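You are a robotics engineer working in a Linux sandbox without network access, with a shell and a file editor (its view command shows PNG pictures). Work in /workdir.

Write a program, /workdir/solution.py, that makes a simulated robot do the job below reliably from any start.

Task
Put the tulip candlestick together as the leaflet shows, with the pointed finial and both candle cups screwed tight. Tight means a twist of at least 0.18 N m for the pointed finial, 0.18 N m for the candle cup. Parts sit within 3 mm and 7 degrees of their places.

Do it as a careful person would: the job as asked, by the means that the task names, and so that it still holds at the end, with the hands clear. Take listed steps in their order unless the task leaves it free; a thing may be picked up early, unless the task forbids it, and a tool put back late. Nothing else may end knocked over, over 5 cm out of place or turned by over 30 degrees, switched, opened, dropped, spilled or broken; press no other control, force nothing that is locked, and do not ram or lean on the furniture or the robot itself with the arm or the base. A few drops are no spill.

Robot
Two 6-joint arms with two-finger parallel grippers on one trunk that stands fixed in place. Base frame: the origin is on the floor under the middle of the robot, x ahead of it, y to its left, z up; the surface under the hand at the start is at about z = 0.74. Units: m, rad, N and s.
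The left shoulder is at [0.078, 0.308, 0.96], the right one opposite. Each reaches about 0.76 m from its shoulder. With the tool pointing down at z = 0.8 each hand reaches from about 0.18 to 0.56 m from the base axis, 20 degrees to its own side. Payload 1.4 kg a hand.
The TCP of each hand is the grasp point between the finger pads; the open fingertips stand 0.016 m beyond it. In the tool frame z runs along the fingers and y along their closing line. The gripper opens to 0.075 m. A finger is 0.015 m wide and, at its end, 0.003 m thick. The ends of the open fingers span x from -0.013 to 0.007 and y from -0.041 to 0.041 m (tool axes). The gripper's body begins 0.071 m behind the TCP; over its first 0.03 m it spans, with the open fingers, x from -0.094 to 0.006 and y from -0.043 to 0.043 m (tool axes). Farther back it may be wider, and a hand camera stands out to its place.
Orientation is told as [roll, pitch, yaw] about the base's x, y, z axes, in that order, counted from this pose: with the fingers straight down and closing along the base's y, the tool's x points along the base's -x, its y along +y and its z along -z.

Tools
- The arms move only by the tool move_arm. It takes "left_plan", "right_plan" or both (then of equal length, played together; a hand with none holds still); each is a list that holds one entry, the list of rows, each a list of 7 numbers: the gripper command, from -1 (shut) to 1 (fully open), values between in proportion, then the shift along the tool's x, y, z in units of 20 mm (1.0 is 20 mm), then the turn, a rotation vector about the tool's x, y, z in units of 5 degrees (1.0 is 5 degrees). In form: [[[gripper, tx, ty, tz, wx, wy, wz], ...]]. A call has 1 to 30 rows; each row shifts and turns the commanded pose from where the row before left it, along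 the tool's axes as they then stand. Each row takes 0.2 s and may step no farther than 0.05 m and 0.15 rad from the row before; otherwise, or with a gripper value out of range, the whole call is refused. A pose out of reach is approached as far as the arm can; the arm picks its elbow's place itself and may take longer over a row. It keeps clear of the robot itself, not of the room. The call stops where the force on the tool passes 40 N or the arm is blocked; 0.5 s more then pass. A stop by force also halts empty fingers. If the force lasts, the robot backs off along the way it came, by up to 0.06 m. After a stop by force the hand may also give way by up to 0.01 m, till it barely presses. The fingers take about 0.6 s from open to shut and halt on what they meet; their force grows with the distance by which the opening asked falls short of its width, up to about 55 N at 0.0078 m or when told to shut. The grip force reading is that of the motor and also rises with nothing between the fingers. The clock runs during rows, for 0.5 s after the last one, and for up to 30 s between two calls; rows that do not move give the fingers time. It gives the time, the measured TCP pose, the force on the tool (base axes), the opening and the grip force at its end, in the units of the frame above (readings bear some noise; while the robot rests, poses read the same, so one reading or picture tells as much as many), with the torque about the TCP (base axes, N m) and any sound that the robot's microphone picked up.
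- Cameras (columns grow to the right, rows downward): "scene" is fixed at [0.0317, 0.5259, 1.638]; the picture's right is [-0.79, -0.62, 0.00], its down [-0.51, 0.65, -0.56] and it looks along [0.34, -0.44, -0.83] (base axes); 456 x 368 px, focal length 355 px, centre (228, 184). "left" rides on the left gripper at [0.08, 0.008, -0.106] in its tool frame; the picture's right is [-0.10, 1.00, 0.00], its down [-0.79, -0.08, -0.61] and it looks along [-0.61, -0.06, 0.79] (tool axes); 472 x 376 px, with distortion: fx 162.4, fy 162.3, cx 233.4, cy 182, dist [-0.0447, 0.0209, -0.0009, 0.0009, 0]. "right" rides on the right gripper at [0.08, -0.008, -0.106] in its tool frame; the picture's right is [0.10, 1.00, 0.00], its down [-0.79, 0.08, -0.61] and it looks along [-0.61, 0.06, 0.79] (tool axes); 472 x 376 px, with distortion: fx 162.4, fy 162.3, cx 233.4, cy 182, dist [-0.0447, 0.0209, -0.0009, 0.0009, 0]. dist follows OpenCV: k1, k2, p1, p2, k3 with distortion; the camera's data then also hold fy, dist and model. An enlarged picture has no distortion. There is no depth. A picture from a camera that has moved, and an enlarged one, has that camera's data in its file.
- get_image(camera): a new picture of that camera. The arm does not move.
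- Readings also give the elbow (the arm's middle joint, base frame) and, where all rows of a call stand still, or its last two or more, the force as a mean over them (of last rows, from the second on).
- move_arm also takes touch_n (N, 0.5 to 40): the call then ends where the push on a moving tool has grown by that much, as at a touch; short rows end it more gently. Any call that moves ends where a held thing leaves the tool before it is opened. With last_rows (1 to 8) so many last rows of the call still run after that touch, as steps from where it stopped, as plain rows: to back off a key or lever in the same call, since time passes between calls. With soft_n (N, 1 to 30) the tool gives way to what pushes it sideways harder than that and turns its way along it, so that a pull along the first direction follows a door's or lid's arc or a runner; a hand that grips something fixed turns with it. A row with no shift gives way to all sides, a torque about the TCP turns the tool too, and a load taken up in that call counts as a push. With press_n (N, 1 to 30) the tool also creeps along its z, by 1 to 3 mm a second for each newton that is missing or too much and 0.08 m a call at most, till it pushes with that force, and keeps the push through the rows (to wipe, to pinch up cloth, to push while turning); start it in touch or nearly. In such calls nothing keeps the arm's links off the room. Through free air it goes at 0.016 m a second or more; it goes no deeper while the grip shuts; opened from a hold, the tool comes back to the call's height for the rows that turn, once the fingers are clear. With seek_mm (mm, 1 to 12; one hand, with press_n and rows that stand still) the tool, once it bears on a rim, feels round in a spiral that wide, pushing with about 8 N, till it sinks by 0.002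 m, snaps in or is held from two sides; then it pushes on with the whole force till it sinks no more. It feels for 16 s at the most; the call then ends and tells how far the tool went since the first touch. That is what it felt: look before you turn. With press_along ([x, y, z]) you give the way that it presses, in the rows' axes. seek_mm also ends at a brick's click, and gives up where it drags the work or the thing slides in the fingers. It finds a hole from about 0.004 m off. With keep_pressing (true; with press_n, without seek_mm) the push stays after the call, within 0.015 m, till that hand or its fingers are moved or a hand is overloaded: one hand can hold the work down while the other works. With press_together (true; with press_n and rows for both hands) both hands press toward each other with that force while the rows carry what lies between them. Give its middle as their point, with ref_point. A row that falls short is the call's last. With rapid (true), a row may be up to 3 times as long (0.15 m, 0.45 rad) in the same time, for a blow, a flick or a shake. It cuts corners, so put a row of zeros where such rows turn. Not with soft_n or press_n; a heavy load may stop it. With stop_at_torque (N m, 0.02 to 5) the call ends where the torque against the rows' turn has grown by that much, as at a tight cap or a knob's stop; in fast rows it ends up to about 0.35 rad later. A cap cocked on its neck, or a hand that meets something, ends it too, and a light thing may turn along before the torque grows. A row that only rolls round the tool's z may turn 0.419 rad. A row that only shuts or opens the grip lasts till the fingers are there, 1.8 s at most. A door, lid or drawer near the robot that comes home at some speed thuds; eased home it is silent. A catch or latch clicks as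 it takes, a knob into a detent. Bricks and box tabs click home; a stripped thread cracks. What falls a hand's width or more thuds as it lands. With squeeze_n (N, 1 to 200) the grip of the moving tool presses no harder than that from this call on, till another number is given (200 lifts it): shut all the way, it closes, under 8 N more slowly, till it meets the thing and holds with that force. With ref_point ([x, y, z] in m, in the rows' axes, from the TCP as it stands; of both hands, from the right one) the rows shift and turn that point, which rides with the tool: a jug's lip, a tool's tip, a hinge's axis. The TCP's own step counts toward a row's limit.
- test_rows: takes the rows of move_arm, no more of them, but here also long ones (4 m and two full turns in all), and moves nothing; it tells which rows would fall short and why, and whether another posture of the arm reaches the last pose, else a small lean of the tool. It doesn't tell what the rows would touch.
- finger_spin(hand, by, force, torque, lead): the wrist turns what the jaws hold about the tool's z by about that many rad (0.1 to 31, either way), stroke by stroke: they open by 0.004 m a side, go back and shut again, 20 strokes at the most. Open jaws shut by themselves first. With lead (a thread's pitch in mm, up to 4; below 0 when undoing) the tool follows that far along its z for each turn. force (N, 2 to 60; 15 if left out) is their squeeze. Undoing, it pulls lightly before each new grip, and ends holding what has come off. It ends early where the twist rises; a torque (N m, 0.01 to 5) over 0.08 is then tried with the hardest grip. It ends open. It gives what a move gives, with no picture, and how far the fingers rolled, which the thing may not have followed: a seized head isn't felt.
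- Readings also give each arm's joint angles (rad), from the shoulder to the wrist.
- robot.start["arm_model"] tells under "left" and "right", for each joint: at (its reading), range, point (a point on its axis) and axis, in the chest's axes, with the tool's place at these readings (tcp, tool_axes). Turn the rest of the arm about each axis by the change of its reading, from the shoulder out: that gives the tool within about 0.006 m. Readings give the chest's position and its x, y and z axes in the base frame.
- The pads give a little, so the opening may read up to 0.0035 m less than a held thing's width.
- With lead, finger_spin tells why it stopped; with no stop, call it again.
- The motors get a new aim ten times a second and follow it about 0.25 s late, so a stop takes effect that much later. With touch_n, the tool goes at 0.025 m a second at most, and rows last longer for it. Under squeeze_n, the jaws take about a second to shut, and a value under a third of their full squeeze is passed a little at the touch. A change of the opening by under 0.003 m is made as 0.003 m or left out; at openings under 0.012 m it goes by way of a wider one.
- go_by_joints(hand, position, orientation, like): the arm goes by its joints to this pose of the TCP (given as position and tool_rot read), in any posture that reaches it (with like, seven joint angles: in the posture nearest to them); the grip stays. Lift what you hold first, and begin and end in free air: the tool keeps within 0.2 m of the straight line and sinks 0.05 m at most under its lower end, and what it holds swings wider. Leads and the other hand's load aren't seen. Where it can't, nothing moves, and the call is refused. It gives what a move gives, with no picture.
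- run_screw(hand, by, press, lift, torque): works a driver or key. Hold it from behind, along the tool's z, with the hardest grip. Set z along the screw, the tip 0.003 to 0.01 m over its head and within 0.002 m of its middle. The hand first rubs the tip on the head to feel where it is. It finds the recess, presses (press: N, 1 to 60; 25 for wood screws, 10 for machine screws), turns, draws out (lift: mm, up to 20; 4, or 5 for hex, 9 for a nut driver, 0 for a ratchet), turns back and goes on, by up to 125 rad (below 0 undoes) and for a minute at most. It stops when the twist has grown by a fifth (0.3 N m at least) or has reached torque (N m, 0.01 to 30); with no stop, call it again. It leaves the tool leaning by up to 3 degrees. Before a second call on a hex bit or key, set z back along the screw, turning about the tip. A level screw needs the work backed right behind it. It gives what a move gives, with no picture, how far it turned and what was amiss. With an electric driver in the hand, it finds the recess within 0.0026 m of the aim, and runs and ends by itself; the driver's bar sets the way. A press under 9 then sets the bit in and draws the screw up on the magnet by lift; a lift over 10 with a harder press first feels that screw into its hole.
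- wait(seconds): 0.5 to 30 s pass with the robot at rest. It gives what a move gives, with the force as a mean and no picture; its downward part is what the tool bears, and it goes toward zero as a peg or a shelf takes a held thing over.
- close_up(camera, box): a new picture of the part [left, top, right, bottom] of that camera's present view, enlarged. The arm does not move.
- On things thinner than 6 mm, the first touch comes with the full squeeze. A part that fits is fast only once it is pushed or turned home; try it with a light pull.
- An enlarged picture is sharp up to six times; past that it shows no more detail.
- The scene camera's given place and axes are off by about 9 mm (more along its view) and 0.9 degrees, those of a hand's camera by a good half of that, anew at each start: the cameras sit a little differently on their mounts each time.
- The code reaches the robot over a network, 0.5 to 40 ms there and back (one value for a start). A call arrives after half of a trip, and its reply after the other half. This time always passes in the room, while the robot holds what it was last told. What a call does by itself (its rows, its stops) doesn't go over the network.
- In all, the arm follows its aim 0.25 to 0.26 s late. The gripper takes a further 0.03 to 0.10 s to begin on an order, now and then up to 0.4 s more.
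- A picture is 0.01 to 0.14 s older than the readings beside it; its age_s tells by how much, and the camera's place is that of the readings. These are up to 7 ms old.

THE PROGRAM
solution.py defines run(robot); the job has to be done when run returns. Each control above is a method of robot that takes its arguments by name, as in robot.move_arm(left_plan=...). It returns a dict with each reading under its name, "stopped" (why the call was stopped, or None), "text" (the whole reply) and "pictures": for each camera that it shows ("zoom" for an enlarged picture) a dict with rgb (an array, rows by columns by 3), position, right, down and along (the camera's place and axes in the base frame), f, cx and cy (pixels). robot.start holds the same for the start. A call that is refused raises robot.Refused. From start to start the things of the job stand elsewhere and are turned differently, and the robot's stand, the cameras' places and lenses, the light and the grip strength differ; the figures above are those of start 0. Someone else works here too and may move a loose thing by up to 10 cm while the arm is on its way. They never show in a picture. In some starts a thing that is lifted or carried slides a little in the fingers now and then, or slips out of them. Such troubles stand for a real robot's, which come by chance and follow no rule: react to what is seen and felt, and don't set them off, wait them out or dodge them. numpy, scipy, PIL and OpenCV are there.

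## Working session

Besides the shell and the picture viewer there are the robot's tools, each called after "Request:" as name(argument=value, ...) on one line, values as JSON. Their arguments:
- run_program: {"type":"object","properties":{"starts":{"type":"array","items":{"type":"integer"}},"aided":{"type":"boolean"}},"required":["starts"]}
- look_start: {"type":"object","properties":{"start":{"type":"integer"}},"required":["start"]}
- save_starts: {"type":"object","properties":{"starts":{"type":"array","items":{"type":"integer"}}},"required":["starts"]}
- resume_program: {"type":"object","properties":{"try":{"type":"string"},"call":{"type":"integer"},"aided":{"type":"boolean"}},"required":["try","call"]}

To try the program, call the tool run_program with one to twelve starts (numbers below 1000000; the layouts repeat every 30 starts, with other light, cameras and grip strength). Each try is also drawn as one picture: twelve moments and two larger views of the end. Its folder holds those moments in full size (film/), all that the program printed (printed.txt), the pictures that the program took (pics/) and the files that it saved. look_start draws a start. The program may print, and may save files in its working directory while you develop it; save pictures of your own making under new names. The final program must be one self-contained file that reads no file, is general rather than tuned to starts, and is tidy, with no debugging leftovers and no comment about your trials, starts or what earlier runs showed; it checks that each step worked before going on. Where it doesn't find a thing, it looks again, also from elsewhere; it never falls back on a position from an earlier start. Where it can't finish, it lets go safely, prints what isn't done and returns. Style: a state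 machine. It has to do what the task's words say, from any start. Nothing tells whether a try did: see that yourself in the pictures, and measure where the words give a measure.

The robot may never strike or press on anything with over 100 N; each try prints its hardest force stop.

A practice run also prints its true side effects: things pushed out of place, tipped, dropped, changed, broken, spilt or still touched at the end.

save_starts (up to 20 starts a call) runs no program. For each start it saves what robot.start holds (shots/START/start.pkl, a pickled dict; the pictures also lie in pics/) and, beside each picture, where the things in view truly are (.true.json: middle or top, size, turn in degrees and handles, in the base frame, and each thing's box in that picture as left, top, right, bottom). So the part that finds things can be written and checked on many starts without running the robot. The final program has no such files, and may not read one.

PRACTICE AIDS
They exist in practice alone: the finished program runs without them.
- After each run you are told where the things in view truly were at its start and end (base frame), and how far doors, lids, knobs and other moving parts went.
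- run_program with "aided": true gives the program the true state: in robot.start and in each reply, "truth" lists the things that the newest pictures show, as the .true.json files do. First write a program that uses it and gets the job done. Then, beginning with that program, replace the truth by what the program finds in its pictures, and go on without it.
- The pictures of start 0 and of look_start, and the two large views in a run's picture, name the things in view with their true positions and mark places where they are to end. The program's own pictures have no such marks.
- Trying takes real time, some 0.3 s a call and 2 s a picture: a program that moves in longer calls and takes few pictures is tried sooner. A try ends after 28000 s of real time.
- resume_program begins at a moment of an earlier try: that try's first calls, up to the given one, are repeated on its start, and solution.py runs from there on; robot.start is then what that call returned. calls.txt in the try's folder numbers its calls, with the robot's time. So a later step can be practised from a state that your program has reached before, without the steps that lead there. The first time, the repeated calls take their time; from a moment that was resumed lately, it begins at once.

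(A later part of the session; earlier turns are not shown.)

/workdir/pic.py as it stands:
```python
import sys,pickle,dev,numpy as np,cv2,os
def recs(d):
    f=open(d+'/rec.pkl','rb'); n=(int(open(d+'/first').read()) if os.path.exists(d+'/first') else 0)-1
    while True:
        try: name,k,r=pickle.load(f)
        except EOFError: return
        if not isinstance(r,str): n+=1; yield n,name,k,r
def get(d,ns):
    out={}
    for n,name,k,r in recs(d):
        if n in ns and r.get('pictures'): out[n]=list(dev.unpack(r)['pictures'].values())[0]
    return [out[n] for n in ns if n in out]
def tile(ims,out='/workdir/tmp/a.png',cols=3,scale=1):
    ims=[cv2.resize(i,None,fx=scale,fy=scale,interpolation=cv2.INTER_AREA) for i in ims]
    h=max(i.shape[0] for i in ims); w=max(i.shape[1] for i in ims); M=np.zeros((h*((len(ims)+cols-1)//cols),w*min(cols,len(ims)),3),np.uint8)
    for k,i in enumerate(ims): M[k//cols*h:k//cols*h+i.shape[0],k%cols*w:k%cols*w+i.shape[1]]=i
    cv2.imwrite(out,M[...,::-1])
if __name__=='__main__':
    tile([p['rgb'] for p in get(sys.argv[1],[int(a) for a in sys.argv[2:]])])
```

```bash
cd /workdir; cat src/d_arm.py; cat src/e_find.py
```

```text
# ---------------------------------------------------------------- the arms

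class Chain:
    """The six joints of an arm as the robot believes them to be."""
    JOINTS = [0, 1, 3, 4, 5, 6]

    def __init__(self, start, side):
        model = start['arm_model'][side]
        chest = pose(start['chest position'], squared(start['chest axes']))
        self.rest, self.range, points, axes = [np.array(model[key])[self.JOINTS] for key in ('at', 'range', 'point', 'axis')]
        self.points, self.axes = apply(chest, points), unit(axes @ chest[:3, :3].T)
        self.tool = chest @ pose(model['tcp'], squared(model['tool_axes']))

    def walk(self, q):
        R, t, axes, points = np.eye(3), np.zeros(3), [], []
        for point, axis, angle in zip(self.points, self.axes, q - self.rest):
            axes.append(R @ axis)
            points.append(R @ point + t)
            R = R @ turn(axis * angle)
            t = points[-1] - R @ point
        return pose(t, R) @ self.tool, np.array(axes), np.array(points)

    def forward(self, q):
        return self.walk(q)[0]

    def solve(self, T, q):
        """The joint angles near `q` that come closest to T, and by how much they miss it."""
        for _ in range(25):
            now, axes, points = self.walk(q)
            miss = np.concatenate([T[:3, 3] - now[:3, 3], turn_of(T[:3, :3] @ now[:3, :3].T)])
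            if np.abs(miss).max() < 2e-5:
                break
            J = np.hstack([np.cross(axes, now[:3, 3] - points), axes]).T
            step = np.linalg.solve(J.T @ J + 1e-4 * np.eye(6), J.T @ miss)
            q = np.clip(q + step * min(1, 0.5 / np.abs(step).max()), *self.range.T)
        return q, np.abs(miss).max()


class Arm:
    """Moves one arm to true poses. `error` holds its joints' offsets and the shift of its base."""
    SHAKE = np.array([0.012, 0.02, -0.02, 0.02, 0.02, 0.02])
    PLAY = np.array([0.008, 0.014, 0.022, 0.02, 0.006, 0.014])
    TREMBLE = np.array([0.007, 0, 0, 0, 0.007, 0.012])
    MARGIN = np.array([[0.05, 0.05, 0.3, 0.04, 0.05, 0.05], [-0.05, -0.05, -0.04, -0.04, -0.05, -0.05]])
    adrift, came = False, np.zeros(6)

    def __init__(self, robot, side):
        self.robot, self.side = robot, side
        self.chain = Chain(robot.start, side)
        self.error, self.droop, self.balance = np.zeros(9), np.zeros(6), np.ones(3)
        self.opening, self.load, self.q = WIDE_OPEN, None, self.chain.rest
        self.command = self.read(robot.start)
        self.goal = self.aim = self.q
        self.mount = self.given_mount = inv(self.command) @ self.camera_of(robot.start['pictures'][side])

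    # -------- where the hand is

    def read(self, reply):
        self.gap, self.moment = reply[self.side + '_finger_gap'], np.array(reply[self.side + '_moment'])
        roll, pitch, yaw = reply[self.side + '_tool_rot']
        reported = pose(reply[self.side + '_position'], hand_axes(yaw, -pitch) @ turn([-roll, 0, 0]))
        self.q = self.chain.solve(reported, np.array(reply[self.side + '_joint angles'])[Chain.JOINTS])[0]
        return reported

    def true(self, q, error=None):
        error = self.error if error is None else error
        return pose(error[6:]) @ self.chain.forward(q + error[:6])

    @property
    def T(self):
        return self.true(self.q)

    @property
    def shoulder(self):
        return self.chain.points[0] + self.error[6:]

    def bearing(self, point):
        return heading(point - self.shoulder)

    def distance(self, point):
        return np.hypot(*(point - self.shoulder)[:2])

    def solve(self, T, near=None):
        """The joint readings that bring the hand to T, or None."""
        q, miss = self.chain.solve(pose(-self.error[6:]) @ T, self.chain.rest if near is None else near + self.error[:6])
        low, high = self.chain.range.T + self.MARGIN
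        q = q - self.error[:6]
        return q if miss < 1e-4 and (q > low).all() and (q < high).all() else None

    def reaches(self, *poses):
        return all(self.solve(T) is not None for T in poses)

    def hand(self, gap=None):
        return fingers(self.gap if gap is None else gap) + PALM

    def holds(self):
        return self.load is not None and abs(self.gap - self.load.kind.width * MM) < 5 * MM

    def bulk(self, gap=None):
        """Points all over the hand and its load, in the tool frame."""
        return (self.hand(gap) + CAMERA + (self.load.solids() if self.load else Shape())).skin()

    # -------- moving

    def play(self, aims, **options):
        """Sends the joints through the given aims, a row for each. Tells whether it got through them all."""
        aims, alarms = list(aims), 0
        while aims:
            rows, command = [], self.command
            for aim in aims[:30]:
                step = inv(command) @ self.chain.forward(aim)
                command = command @ step
                rows.append([2 * self.opening / WIDE_OPEN - 1, *step[:3, 3] / 0.02, *turn_of(step[:3, :3]) / (5 * DEG)])
            reply = self.robot.move_arm(**{self.side + '_plan': [np.array(rows).tolist()]}, **options)
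            before, reported, stop = self.q, self.read(reply), reply['stopped']
            self.came = self.q - before
            self.adrift |= 'short by' in reply['text']
            if not stop:
                self.command, self.aim, aims = self.chain.forward(aim), aim, aims[30:]
            elif 'left the tool' in stop and (self.holds() or 'squeeze_n' in options) and alarms < 3:
                row = re.search(r'row (\d+)', stop)
                aims, alarms = aims[min(int(row[1]) if row else 1, len(rows)) - 1:], alarms + 1
                self.command, aims = reported, self.between(self.q, aims[0]) + aims[1:]
            else:
                self.command, self.goal, self.aim = reported, self.q, self.q
                if 'stop_at_torque' in options:
                    return False
                self.droop = np.zeros(6)
                raise Setback(f'the {self.side} arm was stopped: {stop}')
        return True

    def anchor(self):
        """After a row that fell short, tells the robot outright which pose is meant."""
        if self.adrift:
            R = self.command[:3, :3] @ hand_axes(0).T
            angles = [np.arctan2(R[2, 1], R[2, 2]), -np.arcsin(R[2, 0]), np.arctan2(R[1, 0], R[0, 0])]
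            self.read(self.robot.go_by_joints(hand=self.side, position=self.command[:3, 3].tolist(), orientation=angles))
            self.adrift = False

    def between(self, start, end, stride=35 * MM, swing=0.125):
        far, angle = apart(self.chain.forward(start), self.chain.forward(end))
        count = int(max(far / stride, angle / swing, np.abs(end - start).max() / 0.15)) + 1
        return list(np.linspace(start, end, count + 1)[1:])

    def follow(self, path, shake=(0, 0, 0, 0, 0, 0), fade=0):
        """Follows joint angles. Shaking the joints, less and less for `fade` more rows, frees them of friction."""
        path = np.array(path) + np.linspace(self.aim - self.goal, self.droop, len(path) + 1)[1:]
        left = np.arange(len(path) + fade)[::-1]
        aims = np.vstack([path, *path[-1:].repeat(fade, 0)]) + np.outer(np.minimum(1, left / max(fade, 1)) * (-1) ** left, shake)
        self.goal = path[-1] - self.droop
        self.play([aim for a, b in zip([self.aim, *aims], aims) for aim in self.between(a, b, 48 * MM, 0.146)])

    def trace(self, poses):
        path = [self.goal]
        for T in poses:
            path.append(self.solve(T, path[-1]))
            if path[-1] is None:
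                raise Setback(f'the {self.side} arm cannot reach that far')
        return path[1:]

    def glide(self, T, stride=15 * MM, **shaking):
        """Moves the hand in a straight line."""
        start = self.true(self.goal)
        far, angle = apart(start, T)
        count = int(max(far / stride, angle / 0.08)) + 1
        self.follow(self.trace([blend(start, T, (i + 1) / count) for i in range(count)]), **shaking)

    def sweep(self, poses, **options):
        """Goes through poses that lie up to 0.4 rad apart, a row for each."""
        path = self.trace(poses)
        self.goal = path[-1]
        return self.play([q + self.droop for q in path], rapid=True, **options)

    def nudge(self, T):
        """A short move from where the hand really is, allowing for the joints to lag as they do now."""
        lag = self.aim - self.q
        onward = self.came * (self.trace([T])[0] - self.q) > 1e-5
        self.goal, self.droop = self.q, lag - ~onward * np.clip(lag - self.droop, -self.PLAY, self.PLAY) / 2
        self.glide(T, 10 * MM, shake=self.TREMBLE, fade=2)

    def settle(self, T, within):
        for _ in range(4):
            if apart(self.T, T)[0] > within:
                self.nudge(T)

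    def creep(self, T, way=-UP):
        """Closes in on T along `way` in ever shorter steps, keeping to the line. Tells whether it got there."""
        lefts = []
        while len(lefts) < 5 or lefts[-5] - lefts[-1] > 1.5 * MM:
            lefts.append((T - self.T)[:3, 3] @ way)
            if lefts[-1] < 1 * MM:
                return True
            self.nudge(pose(-way * max(0, lefts[-1] - np.clip(0.4 * lefts[-1], 3 * MM, 15 * MM))) @ T)
        return False

    def fingers_to(self, opening, squeeze=200):
        self.opening = min(opening, WIDE_OPEN)
        self.play([self.aim], squeeze_n=squeeze)

    def raised(self, q, bulk, floor):
        """A posture near q with all of the hand above `floor`, drawn in towards the shoulder where it must be."""
        T = self.true(q)
        lift = max(0, floor - apply(T, bulk)[:, 2].min()) * UP
        options = (self.solve(pose(lift - back * towards(self.bearing(T[:3, 3]))) @ T, q) for back in np.arange(0, 0.25, 0.02))
        return next((option for option in options if option is not None), q)

    def travel(self, T, scenery):
        """Takes the hand to T by the lowest way that keeps clear of the scenery."""
        self.anchor()
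        goal, bulk = self.solve(T), self.bulk()
        if goal is None:
            raise Setback(f'the {self.side} arm cannot reach that far')
        ends = [self.true(self.goal), T]
        rooms = np.array([scenery.room(apply(end, bulk)) for end in ends])
        short = np.hypot(*(ends[0] - T)[:2, 3]) < 0.06
        ways = []
        for floor in [0] * int(short) + [0.865, 0.9, 0.94, 0.98, 1.01]:
            corners = [self.goal, self.raised(self.goal, bulk, floor), self.raised(goal, bulk, floor), goal]
            path = [q for a, b in zip(corners, corners[1:]) for q in self.between(a, b)]
            spare = min(scenery.room(apply(via, bulk)) - min(25 * MM, *rooms + [0.25 * apart(via, end)[0] for end in ends])
                        for via in map(self.true, path))
            ways.append((spare, path))
            if spare > -2 * MM:
                break
        spare, path = max(ways, key=lambda way: way[0])
        if spare < -15 * MM:
            raise Setback(f'the {self.side} arm has no free way')
        self.droop = self.droop * short
        self.follow(path)
        self.anchor()

    # -------- looking

    @staticmethod
    def camera_of(data):
        return pose(data['position'], squared([data['right'], data['down'], data['along']]))

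    def look(self, *targets):
        """A view with the whole picture and an enlarged one for each set of points."""
        data = self.robot.get_image(camera=self.side)['pictures'][self.side]
        self.q = self.chain.solve(self.camera_of(data) @ inv(self.given_mount), self.q)[0]
        view = View(self.T @ self.mount, [Picture(data, self.balance)], self.hand().placed(inv(self.mount)))
        for points in targets:
            view = self.enlarge(view, points)
        return view

    def enlarge(self, view, points):
        whole = view.pictures[0]
        uv = whole.distorted(view.pixels(whole, points).clip(0, whole.size))
        half = whole.size / 2 * np.clip(((np.ptp(uv, axis=0) + 8) / whole.size).max(), 1 / 6, 1)
        middle = np.clip((uv.min(0) + uv.max(0)) / 2, half, whole.size - half)
        box = np.concatenate([middle - half, middle + half]).clip(0).tolist()
        data = self.robot.close_up(camera=self.side, box=box)['pictures']['zoom']
        return View(view.T, view.pictures + [Picture(data, self.balance)], view.gripper)

    def tune_camera(self):
        """Sets the white balance by the table's cloth and finds the camera's true mount from the fingers."""
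        picture = self.look().pictures[0]
        cloth = picture.rgb[picture.mask('green') > 0]
        if len(cloth) > 1000:
            self.balance = self.balance * CLOTH / np.median(cloth, axis=0)
        shape, T = fingers(self.gap), self.T
        view = self.look(apply(T, [(x, y, z) for x, z in ((0.01, 0.03), (-0.03, -0.02)) for y in (-0.06, 0.06)]))
        view.gripper = Shape()
        starts = [pose(shift * view.T[:3, 2]) @ T for shift in (-6 * MM, 0, 6 * MM)]
        seen = best_fit(shape, starts, (4, 4, 0.35, 0.35), view, 16 * MM)
        if seen.support < 0.35:
            raise Setback(f'the {self.side} camera does not show the fingers')
        self.mount = inv(seen.T) @ view.T

    def aimed(self, point, yaw, slope, distance, offset=18 * DEG):
        """The hand's pose for seeing `point` along `yaw`, `slope` down from level, `offset` beside the fingers' line."""
        axes = hand_axes(yaw, np.pi / 2 - slope - offset)
        eye = point - distance * (np.cos(slope) * towards(yaw) - np.sin(slope) * UP)
        return pose(eye - axes @ self.mount[:3, 3], axes)


class Scenery:
    """What a hand has to keep clear of: the given points, the table and the robot's trunk."""

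    def __init__(self, *clouds):
        self.tree = cKDTree(np.vstack([np.zeros((1, 3)), *clouds]))

    def room(self, points):
        trunk = np.maximum(points[:, 0] - 0.115, points[:, 2] - 0.93).min()
        return min(self.tree.query(points, distance_upper_bound=0.08)[0].min(), 0.08, points[:, 2].min() - TABLE, trunk)
# ---------------------------------------------------------------- finding things

SPOTS = np.array([(x, y, 0) for x in np.arange(0.16, 0.7, 0.005) for y in np.arange(-0.6, 0.6, 0.005)])
BENCH = np.array([0.355, 0, 0])


def stances(kind):
    return [upright([0, 0, 0], yaw) for yaw in np.arange(1 if kind.round else 18) * 10 * DEG]


def likely_poses(view, kind, spots, most, known=Shape()):
    """Poses on the table at which the kind's colour fills its shape, the best first."""
    picture, options = view.pictures[0], stances(kind)
    size = int(5 * min(kind.radius, kind.height) * picture.f / 0.35)
    unknown = cv2.dilate(view.cover(picture, known + view.gripper.placed(view.T)), np.ones((5, 5))) == 0
    contrast = picture.mask(kind.colour) * unknown * cv2.blur(0.8 * picture.mask('green') + picture.mask('tray'), (size, size))
    spots = spots + TRAY * UP
    spots = spots[picture.inside(view.pixels(picture, spots))]
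    if not len(spots):
        return []
    scores, found = [], []
    for stance in options:
        core = apply(stance, kind.core)
        if kind.colour == 'white':  # wax looks white only where the light falls on it from above
            core = core[core[:, 2] > core[:, 2].max() - 8 * MM]
        scores.append(picture.sample(contrast, view.pixels(picture, spots[:, None] + core)).mean(1))
    best, which = np.max(scores, axis=0), np.argmax(scores, axis=0)
    while len(found) < most and best.max() > 0.08:
        i = best.argmax()
        found.append(pose(spots[i]) @ options[which[i]])
        best[np.linalg.norm(spots - spots[i], axis=1) < np.clip(kind.radius, 25 * MM, 45 * MM)] = 0
    return found


def ground(view, kind, T):
    """The height of what the part stands on: the cloth or a tray."""
    picture = view.pictures[0]
    ring = T[:3, 3] + (kind.radius + 8 * MM) * np.array([towards(a) for a in np.arange(24) * 15 * DEG])
    greener = picture.sample(picture.mask('green') - picture.mask('tray'), view.pixels(picture, ring)[None])
    return TABLE if kind is FOOT or greener.mean() > 0 else TRAY


def examine(view, kind, T, reach, screens):
    """Fits a part that rests on the table near T. Its `score` tells how well edges and colour agree."""
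    yaws = [0] if kind.round else [-6, -2, 2, 6]
    starts = [pose((ground(view, kind, T) - T[2, 3]) * UP) @ T @ upright([0, 0, 0], yaw * DEG) for yaw in yaws]
    body = best_fit(kind.shape, starts, (6, 1.5, 0.7, 1e-3 if kind.round else 5), view, reach, screens, level=True)
    match, shown = view.colour_match(body.solids(), kind.colour)
    body.score = (body.support + 0.25 * min(match, 0.6) - 0.1) * (shown > 0.3)
    return body


def work_spot(view, foot):
    """The place for the foot: on bare cloth, as near as may be to where both hands work well."""
    picture = view.pictures[0]
    bare = np.maximum(picture.mask('green'), cv2.dilate(view.cover(picture, STEM.placed(foot)), np.ones((9, 9))))
    spots = SPOTS[np.hypot(*(SPOTS - BENCH).T[:2]) < 0.09] + TABLE * UP
    disc = np.array([r * towards(a) for r in (0.03, 0.06, 0.074, 0.082) for a in np.arange(36) * 10 * DEG])
    taken = 1 - picture.sample(cv2.blur(bare, (3, 3)), view.pixels(picture, spots[:, None] + disc)).mean(1)
    return spots[(np.hypot(*((spots - BENCH) * [1, 0.5, 0]).T[:2]) + 0.5 * taken).argmin()]


def calibrate(arms, sightings):
    """Sets the arms' errors so that all sightings of the foot agree. Returns its places and each sighting's misfit.

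    A sighting is an arm, its joint readings, the foot's pose in its camera and the number of the foot's place.
    """
    spread = np.array([3 * DEG] * 6 + [20 * MM] * 3)
    marks = np.array([[0, 0, 0], [0, 0, FOOT.height]])
    guesses = {place: (arm.true(q) @ arm.mount @ T)[:2, 3] for arm, q, T, place in sightings}

    def unpack(x):
        errors = {arm: x[9 * i:9 * i + 9] * spread for i, arm in enumerate(arms)}
        return errors, {place: np.append(guesses[place] + 0.02 * xy, TABLE) for place, xy in zip(guesses, x[18:].reshape(-1, 2))}

    def misfits(x):
        errors, places = unpack(x)
        rows = []
        for arm, q, T, place in sightings:
            seen = apply(T, marks)
            miss = apply(inv(arm.true(q, errors[arm]) @ arm.mount), places[place] + marks) - seen
            rows.append((miss - 0.5 * unit(seen) * (miss * unit(seen)).sum(1, keepdims=True)).ravel() / (0.7 * MM))
        return np.array(rows)

    def residuals(x):
        rows = misfits(x)
        return np.concatenate([(rows / (1 + (rows ** 2).mean(1, keepdims=True) / 4) ** 0.25).ravel(), x[:18]])

    x = least_squares(residuals, np.zeros(18 + 2 * len(guesses)), method='lm').x
    errors, places = unpack(x)
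    for arm in arms:
        arm.error = errors[arm]
    return places, np.sqrt((misfits(x) ** 2).mean(1))


def key_yaw(sights):
    """The direction of the key on the stem, from pairs of a view and the foot's pose in it."""
    yaws = np.arange(36) * 5 * DEG
    scores = np.array([[fit([Body(KEY, T @ upright([0, 0, 0], yaw - heading(T[:3, 0])), 0.2, 0.2)], [view], STEM.placed(T),
                            [(3, 9)]).support for yaw in yaws] for view, T in sights]).mean(0)
    off = wrap(yaws - yaws[scores.argmax()], np.pi)
    return yaws[scores.argmax()] + np.average(off, weights=np.exp(40 * scores) * (np.abs(off) < 12 * DEG))
```

```bash
cd /workdir; cat src/f_job.py
```

```text
# ---------------------------------------------------------------- the job

def backed(T, distance):
    """The hand's pose T drawn back along its fingers."""
    return T @ pose(-distance * UP)


def lifted(T, height):
    return pose(height * UP) @ T


class Job:
    """The state machine: each state is a method that returns the next one."""

    def __init__(self, robot):
        self.robot = robot
        self.arms = [Arm(robot, side) for side in ('left', 'right')]
        self.worker = self.arms[0]
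        self.foot = None
        self.sightings = []
        self.foot_placed = False
        self.loose, self.built, self.steps = [], [], list(STEPS)
        self.setbacks = 0

    def run(self, state=None):
        state = state or self.prepare
        while state:
            try:
                state = state()
            except (Setback, self.robot.Refused) as trouble:
                print(f'Setback in {state.__name__}: {trouble}')
                self.setbacks += 1
                state = None

    # -------- what is where

    @property
    def step(self):
        return self.steps[0]

    @property
    def watcher(self):
        return self.other(self.worker)

    def other(self, arm):
        return self.arms[arm is self.arms[0]]

    def stick(self):
        """The shape of what is built, in the foot's frame."""
        return sum((part.solids() for part in self.built), STEM + KEY)

    def solids(self, *without):
        things = [thing.solids() for thing in self.loose if thing not in without]
        return sum(things, Shape() if self.foot is None or FOOT in without else self.stick().placed(self.foot))

    def scenery(self, arm, *without, busy=()):
        other, solids = self.other(arm), self.solids(*without)
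        return Scenery(apply(other.T, other.bulk()), *[solids.skin()] if solids else [], *busy)

    def park(self, arm):
        T = pose(arm.shoulder * [1, 1, 0] + [0.25, 0, 1.0], hand_axes(0, 20 * DEG))
        if apart(arm.T, T)[0] > 0.03:
            arm.travel(T, self.scenery(arm))

    def overlook(self, arm, yaw, reach, pitch):
        arm.travel(pose(arm.shoulder * [1, 1, 0] + reach * towards(yaw) + UP, hand_axes(yaw, pitch)), self.scenery(arm))

    def watch(self, arm, point, busy=()):
        """Takes the arm to where its camera sees `point` from the side, clear of the other hand's work."""
        scenery, bulk = self.scenery(arm, busy=busy), arm.bulk()
        for distance, slope, swing in itertools.product((0.25, 0.28, 0.31, 0.34), (22, 30, 38), (0, 15, -15, 30, -30)):
            T = arm.aimed(point, arm.bearing(point) + swing * DEG, slope * DEG, distance)
            if arm.reaches(T) and scenery.room(apply(T, bulk)) > 30 * MM:
                return arm.travel(T, self.scenery(arm))
        raise Setback(f'the {arm.side} hand has no place to watch from')

    def sight_foot(self, arm, guess=None):
        """The foot as an arm that may be badly calibrated sees it: a view and the foot's pose, or None."""
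        view = arm.look()
        spots = SPOTS[np.abs(SPOTS[:, 1]) < 0.25] if guess is None else SPOTS[np.hypot(*(SPOTS - guess).T[:2]) < 0.16]
        for T in likely_poses(view, FOOT, spots, 3):
            ray = T[:3, 3] - view.T[:3, 3]
            close = arm.enlarge(view, FOOT.box(T, 15 * MM))
            body = best_fit(STEM, [pose(share * ray) @ T for share in np.arange(-0.15, 0.16, 0.05)], (15, 15, 4), close, 30 * MM)
            if fit([body], [close], passes=FINE).support > 0.25:
                close = arm.enlarge(close, apply(body.T, [[0, 0, 0.06], [0, 0, 0.135]]))
                if fit([body], [close], passes=FINE).support > 0.4:
                    return close, body.T
        return None

    def survey(self, arm, kinds, yaw, reach, pitch):
        """Looks down at the table for parts of the given kinds that are not accounted for."""
        self.overlook(arm, yaw, reach, pitch)
        view, known, spots = arm.look(), self.solids(), SPOTS[np.hypot(*(SPOTS - arm.shoulder).T[:2]) < 0.66]
        found, closes = [], []
        for kind in kinds:
            for T in likely_poses(view, kind, spots, self.missing(kind) + 2, known):
                close = next((c for at, size, c in closes if apart(at, T)[0] + kind.size < size + 8 * MM), None)
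                if close is None:
                    close = arm.enlarge(view, kind.box(T, 20 * MM))
                    closes.append((T, kind.size, close))
                found.append((examine(close, kind, T, 12 * MM, known), kind))
        for body, kind in sorted(found, key=lambda pair: -pair[0].score):
            apart_from_rest = Scenery(self.solids().skin()).tree.query(body.solids().skin())[0].min() > 5 * MM
            if body.score > 0.42 and self.missing(kind) and apart_from_rest:
                self.loose.append(Thing(kind, body.T))

    def missing(self, kind):
        return sum(step.kind is kind for step in self.steps) - sum(thing.kind is kind for thing in self.loose)

    # -------- states: getting ready

    def prepare(self):
        for arm in self.arms:
            self.park(arm)
            arm.tune_camera()
        return self.find_foot

    def find_foot(self):
        for reach, pitch, arm in [(r, p, arm) for r, p in ((0.3, 30), (0.36, 35), (0.24, 15)) for arm in self.arms]:
            self.overlook(arm, arm.bearing(np.array([0.5, 0, 0])), reach, pitch * DEG)
            sight = self.sight_foot(arm)
            if sight:
                self.foot, self.worker = upright([*sight[1][:2, 3], TABLE]), arm
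                return self.measure_foot
            self.park(arm)
        raise Setback('the foot is not to be seen')

    def measure_foot(self):
        """Both cameras see the foot from several sides, which also calibrates the arms."""
        place, fresh, views = len(self.sightings), [], []
        for arm in (self.worker, self.watcher):
            self.park(self.other(arm))
            for swing, slope, distance in ((0, 45, 0.3), (35, 55, 0.3), (25, 30, 0.3), (-30, 30, 0.3), (-40, 58, 0.3)):
                point = self.foot[:3, 3] + 0.05 * UP
                scenery, bulk = self.scenery(arm), arm.bulk()
                options = (arm.aimed(point, arm.bearing(point) + share * swing * DEG, (slope + more) * DEG, distance + farther)
                           for farther in (0, 0.04, 0.08) for share in (1, 0.6) for more in (0, -8, 8))
                T = next((T for T in options if arm.reaches(T) and scenery.room(apply(T, bulk)) > 45 * MM and T[2, 3] > 0.89), None)
                if T is not None:
                    arm.travel(T, scenery)
                    sight = self.sight_foot(arm, point)
                    if sight:
                        fresh.append((arm, arm.q, inv(sight[0].T) @ sight[1], place))
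                        views.append(sight[0])
        if min(sum(sighting[0] is arm for sighting in fresh) for arm in self.arms) < 3:
            raise Setback('too few views show the foot')
        places, misfit = calibrate(self.arms, self.sightings + fresh)
        if np.median(misfit[place:]) > 2.5:
            raise Setback('the views of the foot disagree')
        self.sightings += fresh
        for (arm, q, _, _), view in zip(fresh, views):
            view.T = arm.true(q) @ arm.mount
        yaw = key_yaw([(view, view.T @ sighting[2]) for sighting, view in zip(fresh, views)])
        self.foot = upright(places[place], yaw % np.pi)
        self.worker = self.watcher
        return self.next_step if self.foot_placed else self.find_parts

    def find_parts(self):
        for arm in self.arms:
            self.park(self.other(arm))
            for reach, pitch in ((0.28, 10), (0.36, 14), (0.22, 5)):
                kinds = [kind for kind in PARTS if kind.side == arm.side and self.missing(kind)]
                if kinds:
                    self.survey(arm, kinds, 0, reach, pitch * DEG)
        return self.move_foot

    def move_foot(self):
        """Eases the heavy foot and slides it to where both hands reach all of the candlestick from above."""
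        arm = self.worker = self.nearest_arm(self.foot)
        self.park(self.watcher)
        self.overlook(arm, arm.bearing(BENCH), 0.31, 14 * DEG)
        spot = work_spot(arm.look(), self.foot)
        swing = np.clip(wrap(np.pi / 2 - heading(self.foot[:3, 0]), np.pi), -24 * DEG, 24 * DEG)
        foot = Thing(FOOT, self.foot)

        def carried(T):
            return upright(spot, swing) @ pose(-foot.T[:3, 3]) @ T

        middle = (arm.bearing(spot) - swing - arm.bearing(self.foot[:3, 3])) / 2
        grasp = self.take(arm, foot, lambda T: arm.reaches(carried(T), lifted(carried(T), 0.06), lifted(T, 0.06)), middle)
        start, eased = arm.T, lifted(carried(grasp), 0.045)
        arm.glide(lifted(grasp, 0.045))
        arm.glide(eased, 10 * MM)
        arm.glide(pose((eased - arm.T)[:3, 3] * [0.7, 0.7, 0]) @ eased, 10 * MM)
        arm.glide(carried(grasp), 8 * MM)
        self.foot = upright([*(arm.T @ inv(start) @ foot.T)[:2, 3], TABLE], heading(self.foot[:3, 0]) + swing)
        self.let_go(arm, 0.07)
        self.foot_placed = True
        return self.measure_foot

    # -------- taking and letting go

    def nearest_arm(self, T):
        return min(self.arms, key=lambda arm: arm.distance(T[:3, 3]))

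    def grasp_for(self, arm, thing, serves, aside):
        """The handiest pose from which the arm can take the thing and that `serves` what follows."""
        kind = thing.kind
        point = apply(thing.T, kind.grip_z * MM * UP)
        ahead = arm.bearing(point)
        turns = aside + np.array([0, 20, -20, 40, -40, 65, -65, 90, -90]) * DEG
        scenery, bulk = self.scenery(arm, thing, kind), arm.bulk(kind.width * MM + 26 * MM)
        options = []
        for swing, pitch in itertools.product(turns if kind.round else [wrap(heading(thing.T[:3, 0]) - ahead, np.pi)], kind.pitches):
            T = backed(pose(point, hand_axes(ahead + swing, pitch * DEG)), kind.grip_depth * MM)
            way = [T, backed(T, kind.standoff / 2), backed(T, kind.standoff)]
            if arm.reaches(*way, lifted(T, 0.04), pose(0.012 * towards(ahead)) @ T) and serves(T):
                options.append((min(scenery.room(apply(via, bulk)) for via in way), T))
                if options[-1][0] > 7 * MM:
                    break
        if not options:
            raise Setback(f'the {kind.name} is out of reach')
        return max(options, key=lambda option: option[0])[1]

    def refine(self, arm, thing, reach):
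        """Measures a thing on the table again from close by."""
        kind = thing.kind
        body = examine(arm.look(kind.box(thing.T, reach)), kind, thing.T, reach, self.solids(thing, kind))
        if body.score < 0.4:
            raise Setback(f'the {kind.name} is not where it was')
        thing.T = body.T

    def take(self, arm, thing, serves, aside=0.0):
        """Closes the hand on a thing that rests on the table. Returns the hand's pose."""
        kind = thing.kind
        arm.opening = min(WIDE_OPEN, kind.width * MM + 26 * MM)
        arm.travel(backed(self.grasp_for(arm, thing, serves, aside), kind.standoff), self.scenery(arm))
        self.refine(arm, thing, 22 * MM)
        grasp = self.grasp_for(arm, thing, serves, aside)
        arm.glide(backed(grasp, 25 * MM))
        for back in (9 * MM, 0):
            arm.creep(backed(grasp, back), grasp[:3, 2])
            before = apply(thing.T, kind.middle)
            self.refine(arm, thing, 8 * MM)
            grasp = pose(apply(thing.T, kind.middle) - before) @ grasp
        arm.settle(grasp, 2 * MM)
        arm.fingers_to(0, kind.squeeze)
        arm.load = Thing(kind, inv(arm.T) @ thing.T)
        arm.load.T[1, 3] = 0
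        if not arm.holds():
            raise Setback(f'the fingers did not close on the {kind.name}')
        return grasp

    def let_go(self, arm, back):
        width, arm.load = arm.gap, None
        arm.fingers_to(width + 22 * MM)
        arm.goal, arm.droop = arm.q, np.zeros(6)
        arm.glide(backed(arm.T, back))

    # -------- bringing a part to its seat

    def spin_for(self, arm, held):
        """How to turn a part, held in the pose `held`, about its axis so that the arm can seat it; or None."""
        kind, seat = self.step.kind, self.foot @ self.step.seat
        ahead = wrap(arm.bearing(seat[:3, 3]) + np.pi / 2 - heading((seat @ inv(held))[:3, 1]))
        spins = ahead + np.array([0, 20, -20, 40, -40]) * DEG if kind.round else [np.round(ahead / np.pi) * np.pi]
        scenery, bulk = Scenery(self.solids().skin()), (PALM + CAMERA).skin()
        best, most = None, 0
        for spin in spins:
            way = [self.foot @ self.step.over(height) @ upright([0, 0, 0], spin) @ inv(held) for height in (-5, kind.clear + 25)]
            room = min(20 * MM, *[scenery.room(apply(T, bulk)) for T in way]) + 6 * MM
            if room > most + 4 * MM and arm.reaches(*way):
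                best, most = spin, room
        return best

    def measure(self, T, spread, held=False):
        """Fits the step's part, expected at T, and the candlestick to what both hands see. Returns the part's pose."""
        arm, kind, seat = self.worker, self.step.kind, self.step.seat
        part = Body(kind.shape, T, *spread, 1e-3 if kind.round else 3)
        stick = Body(self.stick(), self.foot, 3, 1.5, 0.3, 1.5)
        points = np.vstack([kind.box(T, 6 * MM), apply(self.foot @ seat, [0, 0, max(kind.entry - 35, -14) * MM])])
        views = [arm.look(points), self.watcher.look(points).loosen(2.5, 2.5, 0.4, 0.4)]
        hand = arm.hand().placed(arm.T)
        if not held:
            fit([stick], views, hand + part.solids())
            part.T = stick.T @ inv(self.foot) @ T
        fit([part, stick], views, hand, COARSE if held else FINE)
        if stick.support < 0.3:
            raise Setback('the candlestick is not where it was')
        level = upright([0, 0, 0], heading(stick.T[:3, 0]))
        self.foot = pose((stick.T @ seat)[:3, 3] - (level @ seat)[:3, 3]) @ level
        if part.support < 0.3:
            raise Setback(f'the {kind.name} is not where it was')
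        return part.T

    def offset(self, T):
        """How a pose of the step's part lies to its seat: sideways and up in mm, and its lean."""
        local = inv(self.foot @ self.step.seat) @ T
        return np.hypot(*local[:2, 3]) / MM, local[2, 3] / MM, tilt_of(local)

    def measure_load(self):
        arm = self.worker
        T = self.measure(arm.T @ arm.load.T, (2.5, 2.5, 2), held=True)
        arm.load.T = inv(arm.T) @ T
        return self.offset(T)

    def measure_seated(self, up):
        return self.offset(self.measure(self.foot @ self.step.over(up), (0.7, 1.5, 1)))

    # -------- states: one step of the leaflet

    def next_step(self):
        if not self.steps:
            return None
        return self.fetch

    def fetch(self):
        kind = self.step.kind
        thing = min((thing for thing in self.loose if thing.kind is kind), key=lambda thing: thing.T[0, 3])
        arm = self.worker = self.nearest_arm(thing.T)
        self.steps.sort(key=lambda step: (step.kind is not kind, step.kind is kind and -arm.distance((self.foot @ step.seat)[:3, 3])))
        grasp = self.take(arm, thing, lambda T: self.spin_for(arm, inv(T) @ thing.T) is not None)
        self.loose.remove(thing)
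        arm.glide(lifted(grasp, 0.04), 10 * MM)
        return self.place

    def place(self):
        arm, step, kind = self.worker, self.step, self.step.kind
        spin = self.spin_for(arm, arm.load.T)
        if spin is None:
            raise Setback(f'the {kind.name} is held awkwardly')

        def hand(height):
            return self.foot @ step.over(height) @ upright([0, 0, 0], spin) @ inv(arm.load.T)

        def enter():
            for height in [kind.clear + 6] * (kind.clear > kind.entry + 5) + [kind.entry + 7]:
                arm.creep(hand(height))
                aside, up, lean = self.measure_load()
                if aside > 4.5 or lean > 5 * DEG:
                    return False
            arm.creep(hand(kind.entry + 1))
            for shake in (0, 1):
                if shake:
                    arm.follow([arm.goal], arm.SHAKE, 8)
                elif arm.creep(hand(kind.entry - 4)):
                    break
            arm.glide(hand(kind.thread - 3), 5 * MM, shake=arm.SHAKE / 2, fade=2)
            return self.measure_load()[1] < kind.thread + 2

        busy = [apply(hand(height), arm.bulk(WIDE_OPEN)) for height in (0, kind.clear / 2, kind.clear + 20)]
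        self.watch(self.watcher, (self.foot @ step.over(kind.entry))[:3, 3], busy)
        arm.travel(hand(kind.clear + 24), self.scenery(arm))
        self.measure_load()
        for _ in range(4):
            if enter():
                break
            arm.glide(lifted(arm.true(arm.goal), 15 * MM))
            arm.glide(hand(kind.clear + 24))
        else:
            raise Setback(f'the {kind.name} does not go down')
        self.part = arm.T @ arm.load.T
        self.let_go(arm, 0.03)
        return self.check

    def check(self):
        step, kind = self.step, self.step.kind
        T = self.measure(self.foot @ step.over(kind.thread), (1.5, 3, 2))
        aside, up, lean = self.offset(T)
        if aside > 2.5 or up > kind.thread + 2 or lean > 6 * DEG:
            raise Setback(f'the {kind.name} is not in its seat')
        self.part = T
        if kind.thread:
            return self.screw
        if not kind.round:
            self.foot = upright(self.foot[:3, 3], heading(T[:3, 0]))
        return self.step_done

    def screw(self):
        """Turns the part down stroke by stroke till it resists, then feels whether it bears the twist asked."""
        step, kind = self.step, self.step.kind
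        arm = self.worker = self.nearest_arm(self.foot @ step.seat)
        ahead, up = arm.bearing((self.foot @ step.seat)[:3, 3]), self.offset(self.part)[1]
        opening, height = (kind.width + 20) * MM, kind.grip_z + kind.grip_depth

        def hand(angle, rise=0):
            return pose((self.foot @ step.over(up + height + rise))[:3, 3], hand_axes(ahead + angle))

        def roll(end, stride, **options):
            start = wrap(heading(arm.true(arm.goal)[:3, 1]) - np.pi / 2 - ahead)
            return arm.sweep(map(hand, np.linspace(start, end, int(abs(end - start) / stride) + 2)[1:]), **options)

        def grip(angle, squeeze):
            nonlocal height
            roll(angle, 0.33)
            for _ in range(3):
                arm.settle(hand(angle), 2 * MM)
                arm.fingers_to(0, squeeze)
                excess = arm.gap / MM - kind.width
                if abs(excess) < 3:
                    return
                arm.fingers_to(opening)
                height += 2.1 * np.sign(excess)
            raise Setback(f'the fingers did not close on the {kind.name}')

        def bears_twist():
            grip(0, 34)
            for angle in np.arange(1, 9) * -2.5 * DEG:
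                roll(angle, 1)
                print('   tighten', arm.moment[2])
                if arm.moment[2] > TIGHT:
                    return True
            return False

        half = next((half for half in np.array([102, 90, 75, 60]) * DEG if arm.reaches(hand(half, 30), hand(0), hand(-half))), None)
        if half is None:
            raise Setback(f'the {kind.name} is out of reach for screwing')
        busy = [apply(hand(angle, rise), arm.bulk(opening)) for angle in np.linspace(-half, half, 9) for rise in (0, 30)]
        self.watch(self.watcher, (self.foot @ step.over(10))[:3, 3], busy)
        arm.opening = opening
        arm.travel(hand(half, 30), self.scenery(arm))
        arm.creep(hand(half))
        for stroke in range(int(1.4 * kind.thread * np.pi / half) + 4):
            if stroke % 3 == 0:
                up = self.measure_seated(up)[1]
            grip(half, 28)
            free = roll(-half, 0.22 if up > 1.2 else 0.16, stop_at_torque=0.2)
            print('   stroke', round(up, 1), free, arm.moment[2], arm.gap)
            arm.fingers_to(opening)
            up = max(0, up - free * THREAD_PITCH * half / np.pi) if free else self.measure_seated(up)[1]
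            if not free and up < 1.5:
                tight = bears_twist()
                roll(0, 1)
                arm.fingers_to(opening)
                if tight:
                    break
        else:
            raise Setback(f'the {kind.name} does not come tight')
        arm.glide(hand(0, 30))
        return self.step_done

    def step_done(self):
        step = self.steps.pop(0)
        self.built.append(Thing(step.kind, step.seat))
        return self.next_step


def run(robot):
    Job(robot).run()
```

```bash
cd /workdir; cat dev.py hooks.py; cat sol_dev.py; cat mv.py; ls runs; ls shots | head -40
```

```text
"""Development harness: logging, recording, replay, resume."""
import sys, os, pickle, time, io, json, glob, traceback
import numpy as np, cv2
sys.path.insert(0,'/workdir')
import main as M
from main import *
np.set_printoptions(precision=1,suppress=True,linewidth=200)
class S: robot=None; n=0; t=0; truth=[]; job=None; fits=[]; shots=0
def mm(v): return (np.array(v)*1e3).round(1)
def log(*a): print(f'[{S.n} {S.t:.0f}s]',*a)
def pack(r):
    r=dict(r)
    if 'pictures' in r: r['pictures']={k:{**p,'rgb':cv2.imencode('.png',np.asarray(p['rgb']),[cv2.IMWRITE_PNG_COMPRESSION,1])[1]} for k,p in r['pictures'].items()}
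    return r
def unpack(r):
    if 'pictures' in r: r['pictures']={k:{**p,'rgb':cv2.imdecode(p['rgb'],1)} for k,p in r['pictures'].items()}
    return r
class Tap:
    def __init__(s,robot,start=None,record=True):
        s.r=robot; s.start=start or robot.start; s.Refused=robot.Refused
        s.f=open('rec.pkl','wb') if record else None
        if s.f: pickle.dump(('start',{},pack(s.start)),s.f)
    def __getattr__(s,name):
        def call(**k):
            try: r=getattr(s.r,name)(**k)
            except s.Refused as e:
                if s.f: pickle.dump((name,k,str(e)),s.f); s.f.flush()
                raise
            S.n+=1; S.t=r.get('t',S.t)
            if r.get('truth') is not None: S.truth=r['truth']
            if s.f: pickle.dump((name,k,pack(r)),s.f); s.f.flush()
            if name not in('get_image','close_up'):
                ex=[l for l in r['text'].split('\n') if l.strip() and not l.startswith(('t:','left_','right_','chest ')) and 'allow' not in l]
                if ex: log('TEXT',' | '.join(ex)[:330])
            return r
        return call
class End(BaseException): pass
class Replay:
    class Refused(Exception): pass
    def __init__(s,d,skip=0,stop=10**9):
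        s.f=open(d+'/rec.pkl','rb'); s.start=unpack(pickle.load(s.f)[2]); s.stop=stop
        while skip>0: skip-=not isinstance(pickle.load(s.f)[2],str)
    def __getattr__(s,name):
        def call(**k):
            if S.n>=s.stop: raise End('stop')
            try: n,kk,r=pickle.load(s.f)
            except EOFError: raise End('eof')
            if n!=name: raise End(f'replay has {n}, asked {name}')
            if isinstance(r,str): raise s.Refused(r)
            return unpack(r)
        return call
NAMED={k:v for k,v in vars(M).items() if isinstance(v,Kind)}; NAMED.update({f'step{i}':s for i,s in enumerate(STEPS)})
class P(pickle.Pickler):
    def persistent_id(s,o):
        if isinstance(o,Tap): return 'robot'
        if isinstance(o,(Kind,Step)): return next(k for k,v in NAMED.items() if v is o)
class U(pickle.Unpickler):
    def persistent_load(s,k): return S.robot if k=='robot' else NAMED[k]
def overlay(view,bodies,screens=Shape(),level=-1,text='',crop=True):
    pic=view.pictures[level]; im=cv2.resize(pic.rgb.clip(0,255).astype(np.uint8),None,fx=2,fy=2,interpolation=cv2.INTER_CUBIC)
    for k,b in enumerate(bodies):
        o=sum((x.solids() for x in bodies if x is not b),screens)
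        for _,_,uv,_,_ in view.sight(b.solids(),o,[pic]):
            for u,v in uv*2+0.5: cv2.circle(im,(int(round(u)),int(round(v))),1,[(0,255,255),(0,255,0),(255,0,255)][k%3],-1)
    cv2.putText(im,text,(5,28),0,0.9,(255,255,0),2); return im
def show(name,views,bodies,screens=Shape(),text='',levels=(-1,)):
    os.makedirs('ov',exist_ok=True)
    im=np.hstack([overlay(v,bodies,screens,l,text) for v in views for l in levels if l<len(v.pictures)])
    cv2.imwrite(f'ov/{S.n:04d}_{name}.jpg',im[...,::-1],[cv2.IMWRITE_JPEG_QUALITY,80])
def true_of(kind,T):
    c=[t for t in S.truth if t['name'].endswith(kind.name)]; mid=apply(T,kind.middle)
    return min(c,key=lambda t:np.linalg.norm(np.array(t['centre'])-mid)) if c else None
def versus(kind,T):
    t=true_of(kind,T)
    if t is None: return '(no truth)'
    return f"err{mm(apply(T,kind.middle)-t['centre'])}"+(f" yaw{np.degrees(wrap(heading(T[:3,0])-t['yaw']*DEG,np.pi)):.1f}" if kind in(ARM,FOOT) else '')+(f" tilt{t['tilt']}" if t['tilt'] else '')
def after(owner,name):
    def deco(f):
        old=getattr(owner,name)
        def new(*a,**k):
            r=old(*a,**k); f(r,*a,**k); return r
        new.__name__=name; setattr(owner,name,new)
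    return deco
def states(names):
    for name in names:
        def wrapit(name):
            old=getattr(Job,name)
            def new(self):
                log('==',name,self.step.kind.name if self.steps else '',f'real {time.time()-S.t0:.0f}')
                if S.save:
                    os.makedirs('st',exist_ok=True); P(open(f'st/{S.n:04d}_{name}.pkl','wb')).dump(self)
                return old(self)
            new.__name__=name; setattr(Job,name,new)
        if hasattr(Job,name): wrapit(name)
def go(robot,state=None,save=True):
    import hooks
    S.t0=time.time(); S.save=save
    if state:
        d=os.path.dirname(os.path.dirname(state)); n,name=os.path.basename(state)[:-4].split('_',1); S.n=int(n)
        S.robot=Tap(robot,Replay(d).start,save)
        if save: open('first','w').write(n)
        S.job=U(open(state,'rb')).load(); first=getattr(S.job,name)
    else:
        S.robot=Tap(robot,None,save); S.job=Job(S.robot); first=None
    try: S.job.run(first)
    except Exception: traceback.print_exc(file=sys.stdout)
    log('END',f'real {time.time()-S.t0:.0f}')
def live(robot):
    out=sys.stdout; sys.stdout=open('log.txt','w',buffering=1)
    go(robot,None if len(robot.start.get('pictures',{}))==3 and robot.start.get('t',9)<1 else open('/workdir/resume.txt').read().strip())
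    sys.stdout=out
    L=open('log.txt').read().split('\n')
    print('\n'.join(l[:160] for l in L if l.startswith(('Setback','Not ','The ','Trace')) or 'END' in l))
def replay(d,state=None,stop=10**9):
    d=os.path.abspath(d); first=int(open(d+'/first').read()) if os.path.exists(d+'/first') else 0
    if state is not None: state=sorted(glob.glob(f'{d}/st/{state:04d}_*'),key=os.path.getmtime)[0]
    R=Replay(d,int(os.path.basename(state)[:4])-first if state else 0,stop); os.makedirs('/workdir/tmp/rp',exist_ok=True); os.chdir('/workdir/tmp/rp')
    try: go(R,state,False)
    except End as e: print('replay ended:',e)
if __name__=='__main__':
    import dev
    dev.replay(sys.argv[1],*[int(a) for a in sys.argv[2:]])
from dev import *
import main as M
states('prepare find_foot measure_foot find_parts move_foot next_step search fetch place check screw inspect recover finish put_back'.split())
@after(Arm,'tune_camera')
def _(r,a): d=inv(a.given_mount)@a.mount; log('mount',a.side,mm(d[:3,3]),np.degrees(turn_of(d[:3,:3])),a.balance*100)
@after(Job,'sight_foot')
def _(r,j,a,g=None):
    log('sight',a.side,r and versus(FOOT,r[1]).split(' yaw')[0],'q',np.degrees(a.q).round(0))
    if r: b=fit([Body(STEM,r[1])],[r[0]],passes=[(3,9)]); show('foot',[r[0]],[b],text=f'{b.support:.2f}',levels=(1,2))
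@after(M,'calibrate')
def _(r,arms,s):
    for a in arms: log('cal',a.side,np.degrees(a.error[:6]),mm(a.error[6:]))
    log('misfit',r[1],[mm(p) for p in r[0].values()])
@after(Job,'measure_foot')
def _(r,j): log('foot',mm(j.foot[:3,3]),versus(FOOT,j.foot))
@after(M,'examine')
def _(b,view,kind,T,*a):
    log('  exam',kind.name,mm(b.T[:3,3]),f'sup {b.support:.2f} score {b.score:.2f} n {b.count}',versus(kind,b.T)); show('exam_'+kind.name.split()[-1],[view],[b],text=f'{kind.name} {b.score:.2f}')
@after(Job,'survey')
def _(r,j,*a): log('loose',[(t.kind.name.split()[-1],*(t.T[:2,3]*1e3).round().astype(int).tolist()) for t in j.loose])
states(['step_done'])
@after(M,'fit')
def _(r,bodies,views,screens=Shape(),passes=None): S.lastfit=(bodies,views,screens)
@after(M,'work_spot')
def _(r,*a): log('spot',mm(r))
@after(Arm,'settle')
def _(r,a,T,*x,**k): log('   settle',a.side[0],mm(a.T[:3,3]-T[:3,3]),f'{np.degrees(apart(a.T,T)[1]):.1f}')
oldn=Arm.nudge; NUD=[]
def nudge(a,T): oldn(a,T); NUD.append(' '.join(f'{x:.1f}' for x in mm(a.T[:3,3]-T[:3,3])))
Arm.nudge=nudge
oldc=Arm.creep
def creep(a,*x):
    NUD.clear(); r=oldc(a,*x); log('   creep',r,' | '.join(NUD)); return r
Arm.creep=creep
@after(Job,'take')
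def _(r,j,a,thing,*x): log('took',thing.kind.name,f'gap {a.gap*1e3:.1f} miss',mm((inv(r)@a.T)[:3,3]),f'pitch {180-np.degrees(tilt_of(r)):.0f}','load',mm(apply(a.load.T,thing.kind.grip_z*MM*UP)))
@after(Job,'watch')
def _(r,j,a,p,*x): c=a.T@a.mount; log('watch',a.side,mm(c[:3,3]-p),'q',np.degrees(a.q).round(0))
old=Job.measure
def measure(j,T,spread,*x,**k):
    try: return old(j,T,spread,*x,**k)
    finally:
        (p,s),views,sc=S.lastfit; kind=j.step.kind; loc=inv(s.T@j.step.seat)@p.T; w=j.watcher
        tp=true_of(kind,p.T); tf=true_of(FOOT,s.T); ta=true_of(ARM,s.T); tx=''
        if tp and tf:
            seat=np.array(tf['centre'])+[0,0,-0.06+j.step.z*MM]
            if j.step.x and ta: seat[:2]=ta['centre'][:2]; d=towards(ta['yaw']*DEG); seat+=d*np.sign(d@s.T[:3,0])*j.step.x*MM
            tx=f"true{mm(np.array(tp['centre'])-kind.middle-seat)} tilt{tp['tilt']} foot{mm(np.array(tf['centre'])[:2])}y{tf['yaw']}"
        log('  meas',mm(s.T[:3,:3]@loc[:3,3]),f'lean{np.degrees(tilt_of(loc)):.1f}'+('' if kind.round else f' yaw{np.degrees(wrap(heading(loc[:3,0]),np.pi)):.1f}'),f'sup {p.support:.2f}/{s.support:.2f} dp',mm(p.T[:3,3]-T[:3,3]),'w',mm(apply(views[1].T@inv(w.T@w.mount),T[:3,3])-T[:3,3]),tx)
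        show('meas',views,[p,s],sc,f'{kind.name} {p.support:.2f} {s.support:.2f}')
Job.measure=measure
import sys; sys.path.insert(0,'/workdir')
import dev
def run(robot): dev.live(robot)
import pic,numpy as np,sys
np.set_printoptions(precision=3,suppress=True,linewidth=200)
d,lo,hi=sys.argv[1],int(sys.argv[2]),int(sys.argv[3])
for n,name,k,r in pic.recs(d):
    if n>hi: break
    if lo<=n and name=='move_arm':
        s='left' if 'left_plan' in k else 'right'
        rows=np.array(k[s+'_plan'][0]); o={a:b for a,b in k.items() if 'plan' not in a}
        print(n,s[0],len(rows),f'g{rows[-1,0]:.1f} wz{rows[:,6].sum()*5:.0f}',r['t'],(np.array(r[s+'_position'])*1e3).round(1),f"yaw{np.degrees(r[s+'_tool_rot'][2]):.0f}",'F',r[s+'_wrist_force'],'M',r[s+'_moment'],r[s+'_finger_gap'],r[s+'_grasp_force'],o,(r['stopped'] or '')[:50],r.get('sound') or '')
002_start1
004_start1
005_start0
006_start0
007_start0
007_start1
008_start0
009_start28
010_start0
011_start0
012_start0
013_start0
014_start0
015_start0
015_start17
016_start0
017_start0
017_start17
018_start0
018_start17
019_start17
020_start17
020_start8
021_start17
022_start17
023_start17
024_start17
025_start17
0
1
10
11
12
13
14
15
16
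17
18
19
2
20
21
22
23
24
25
26
27
28
29
3
4
5
6
7
8
9
```

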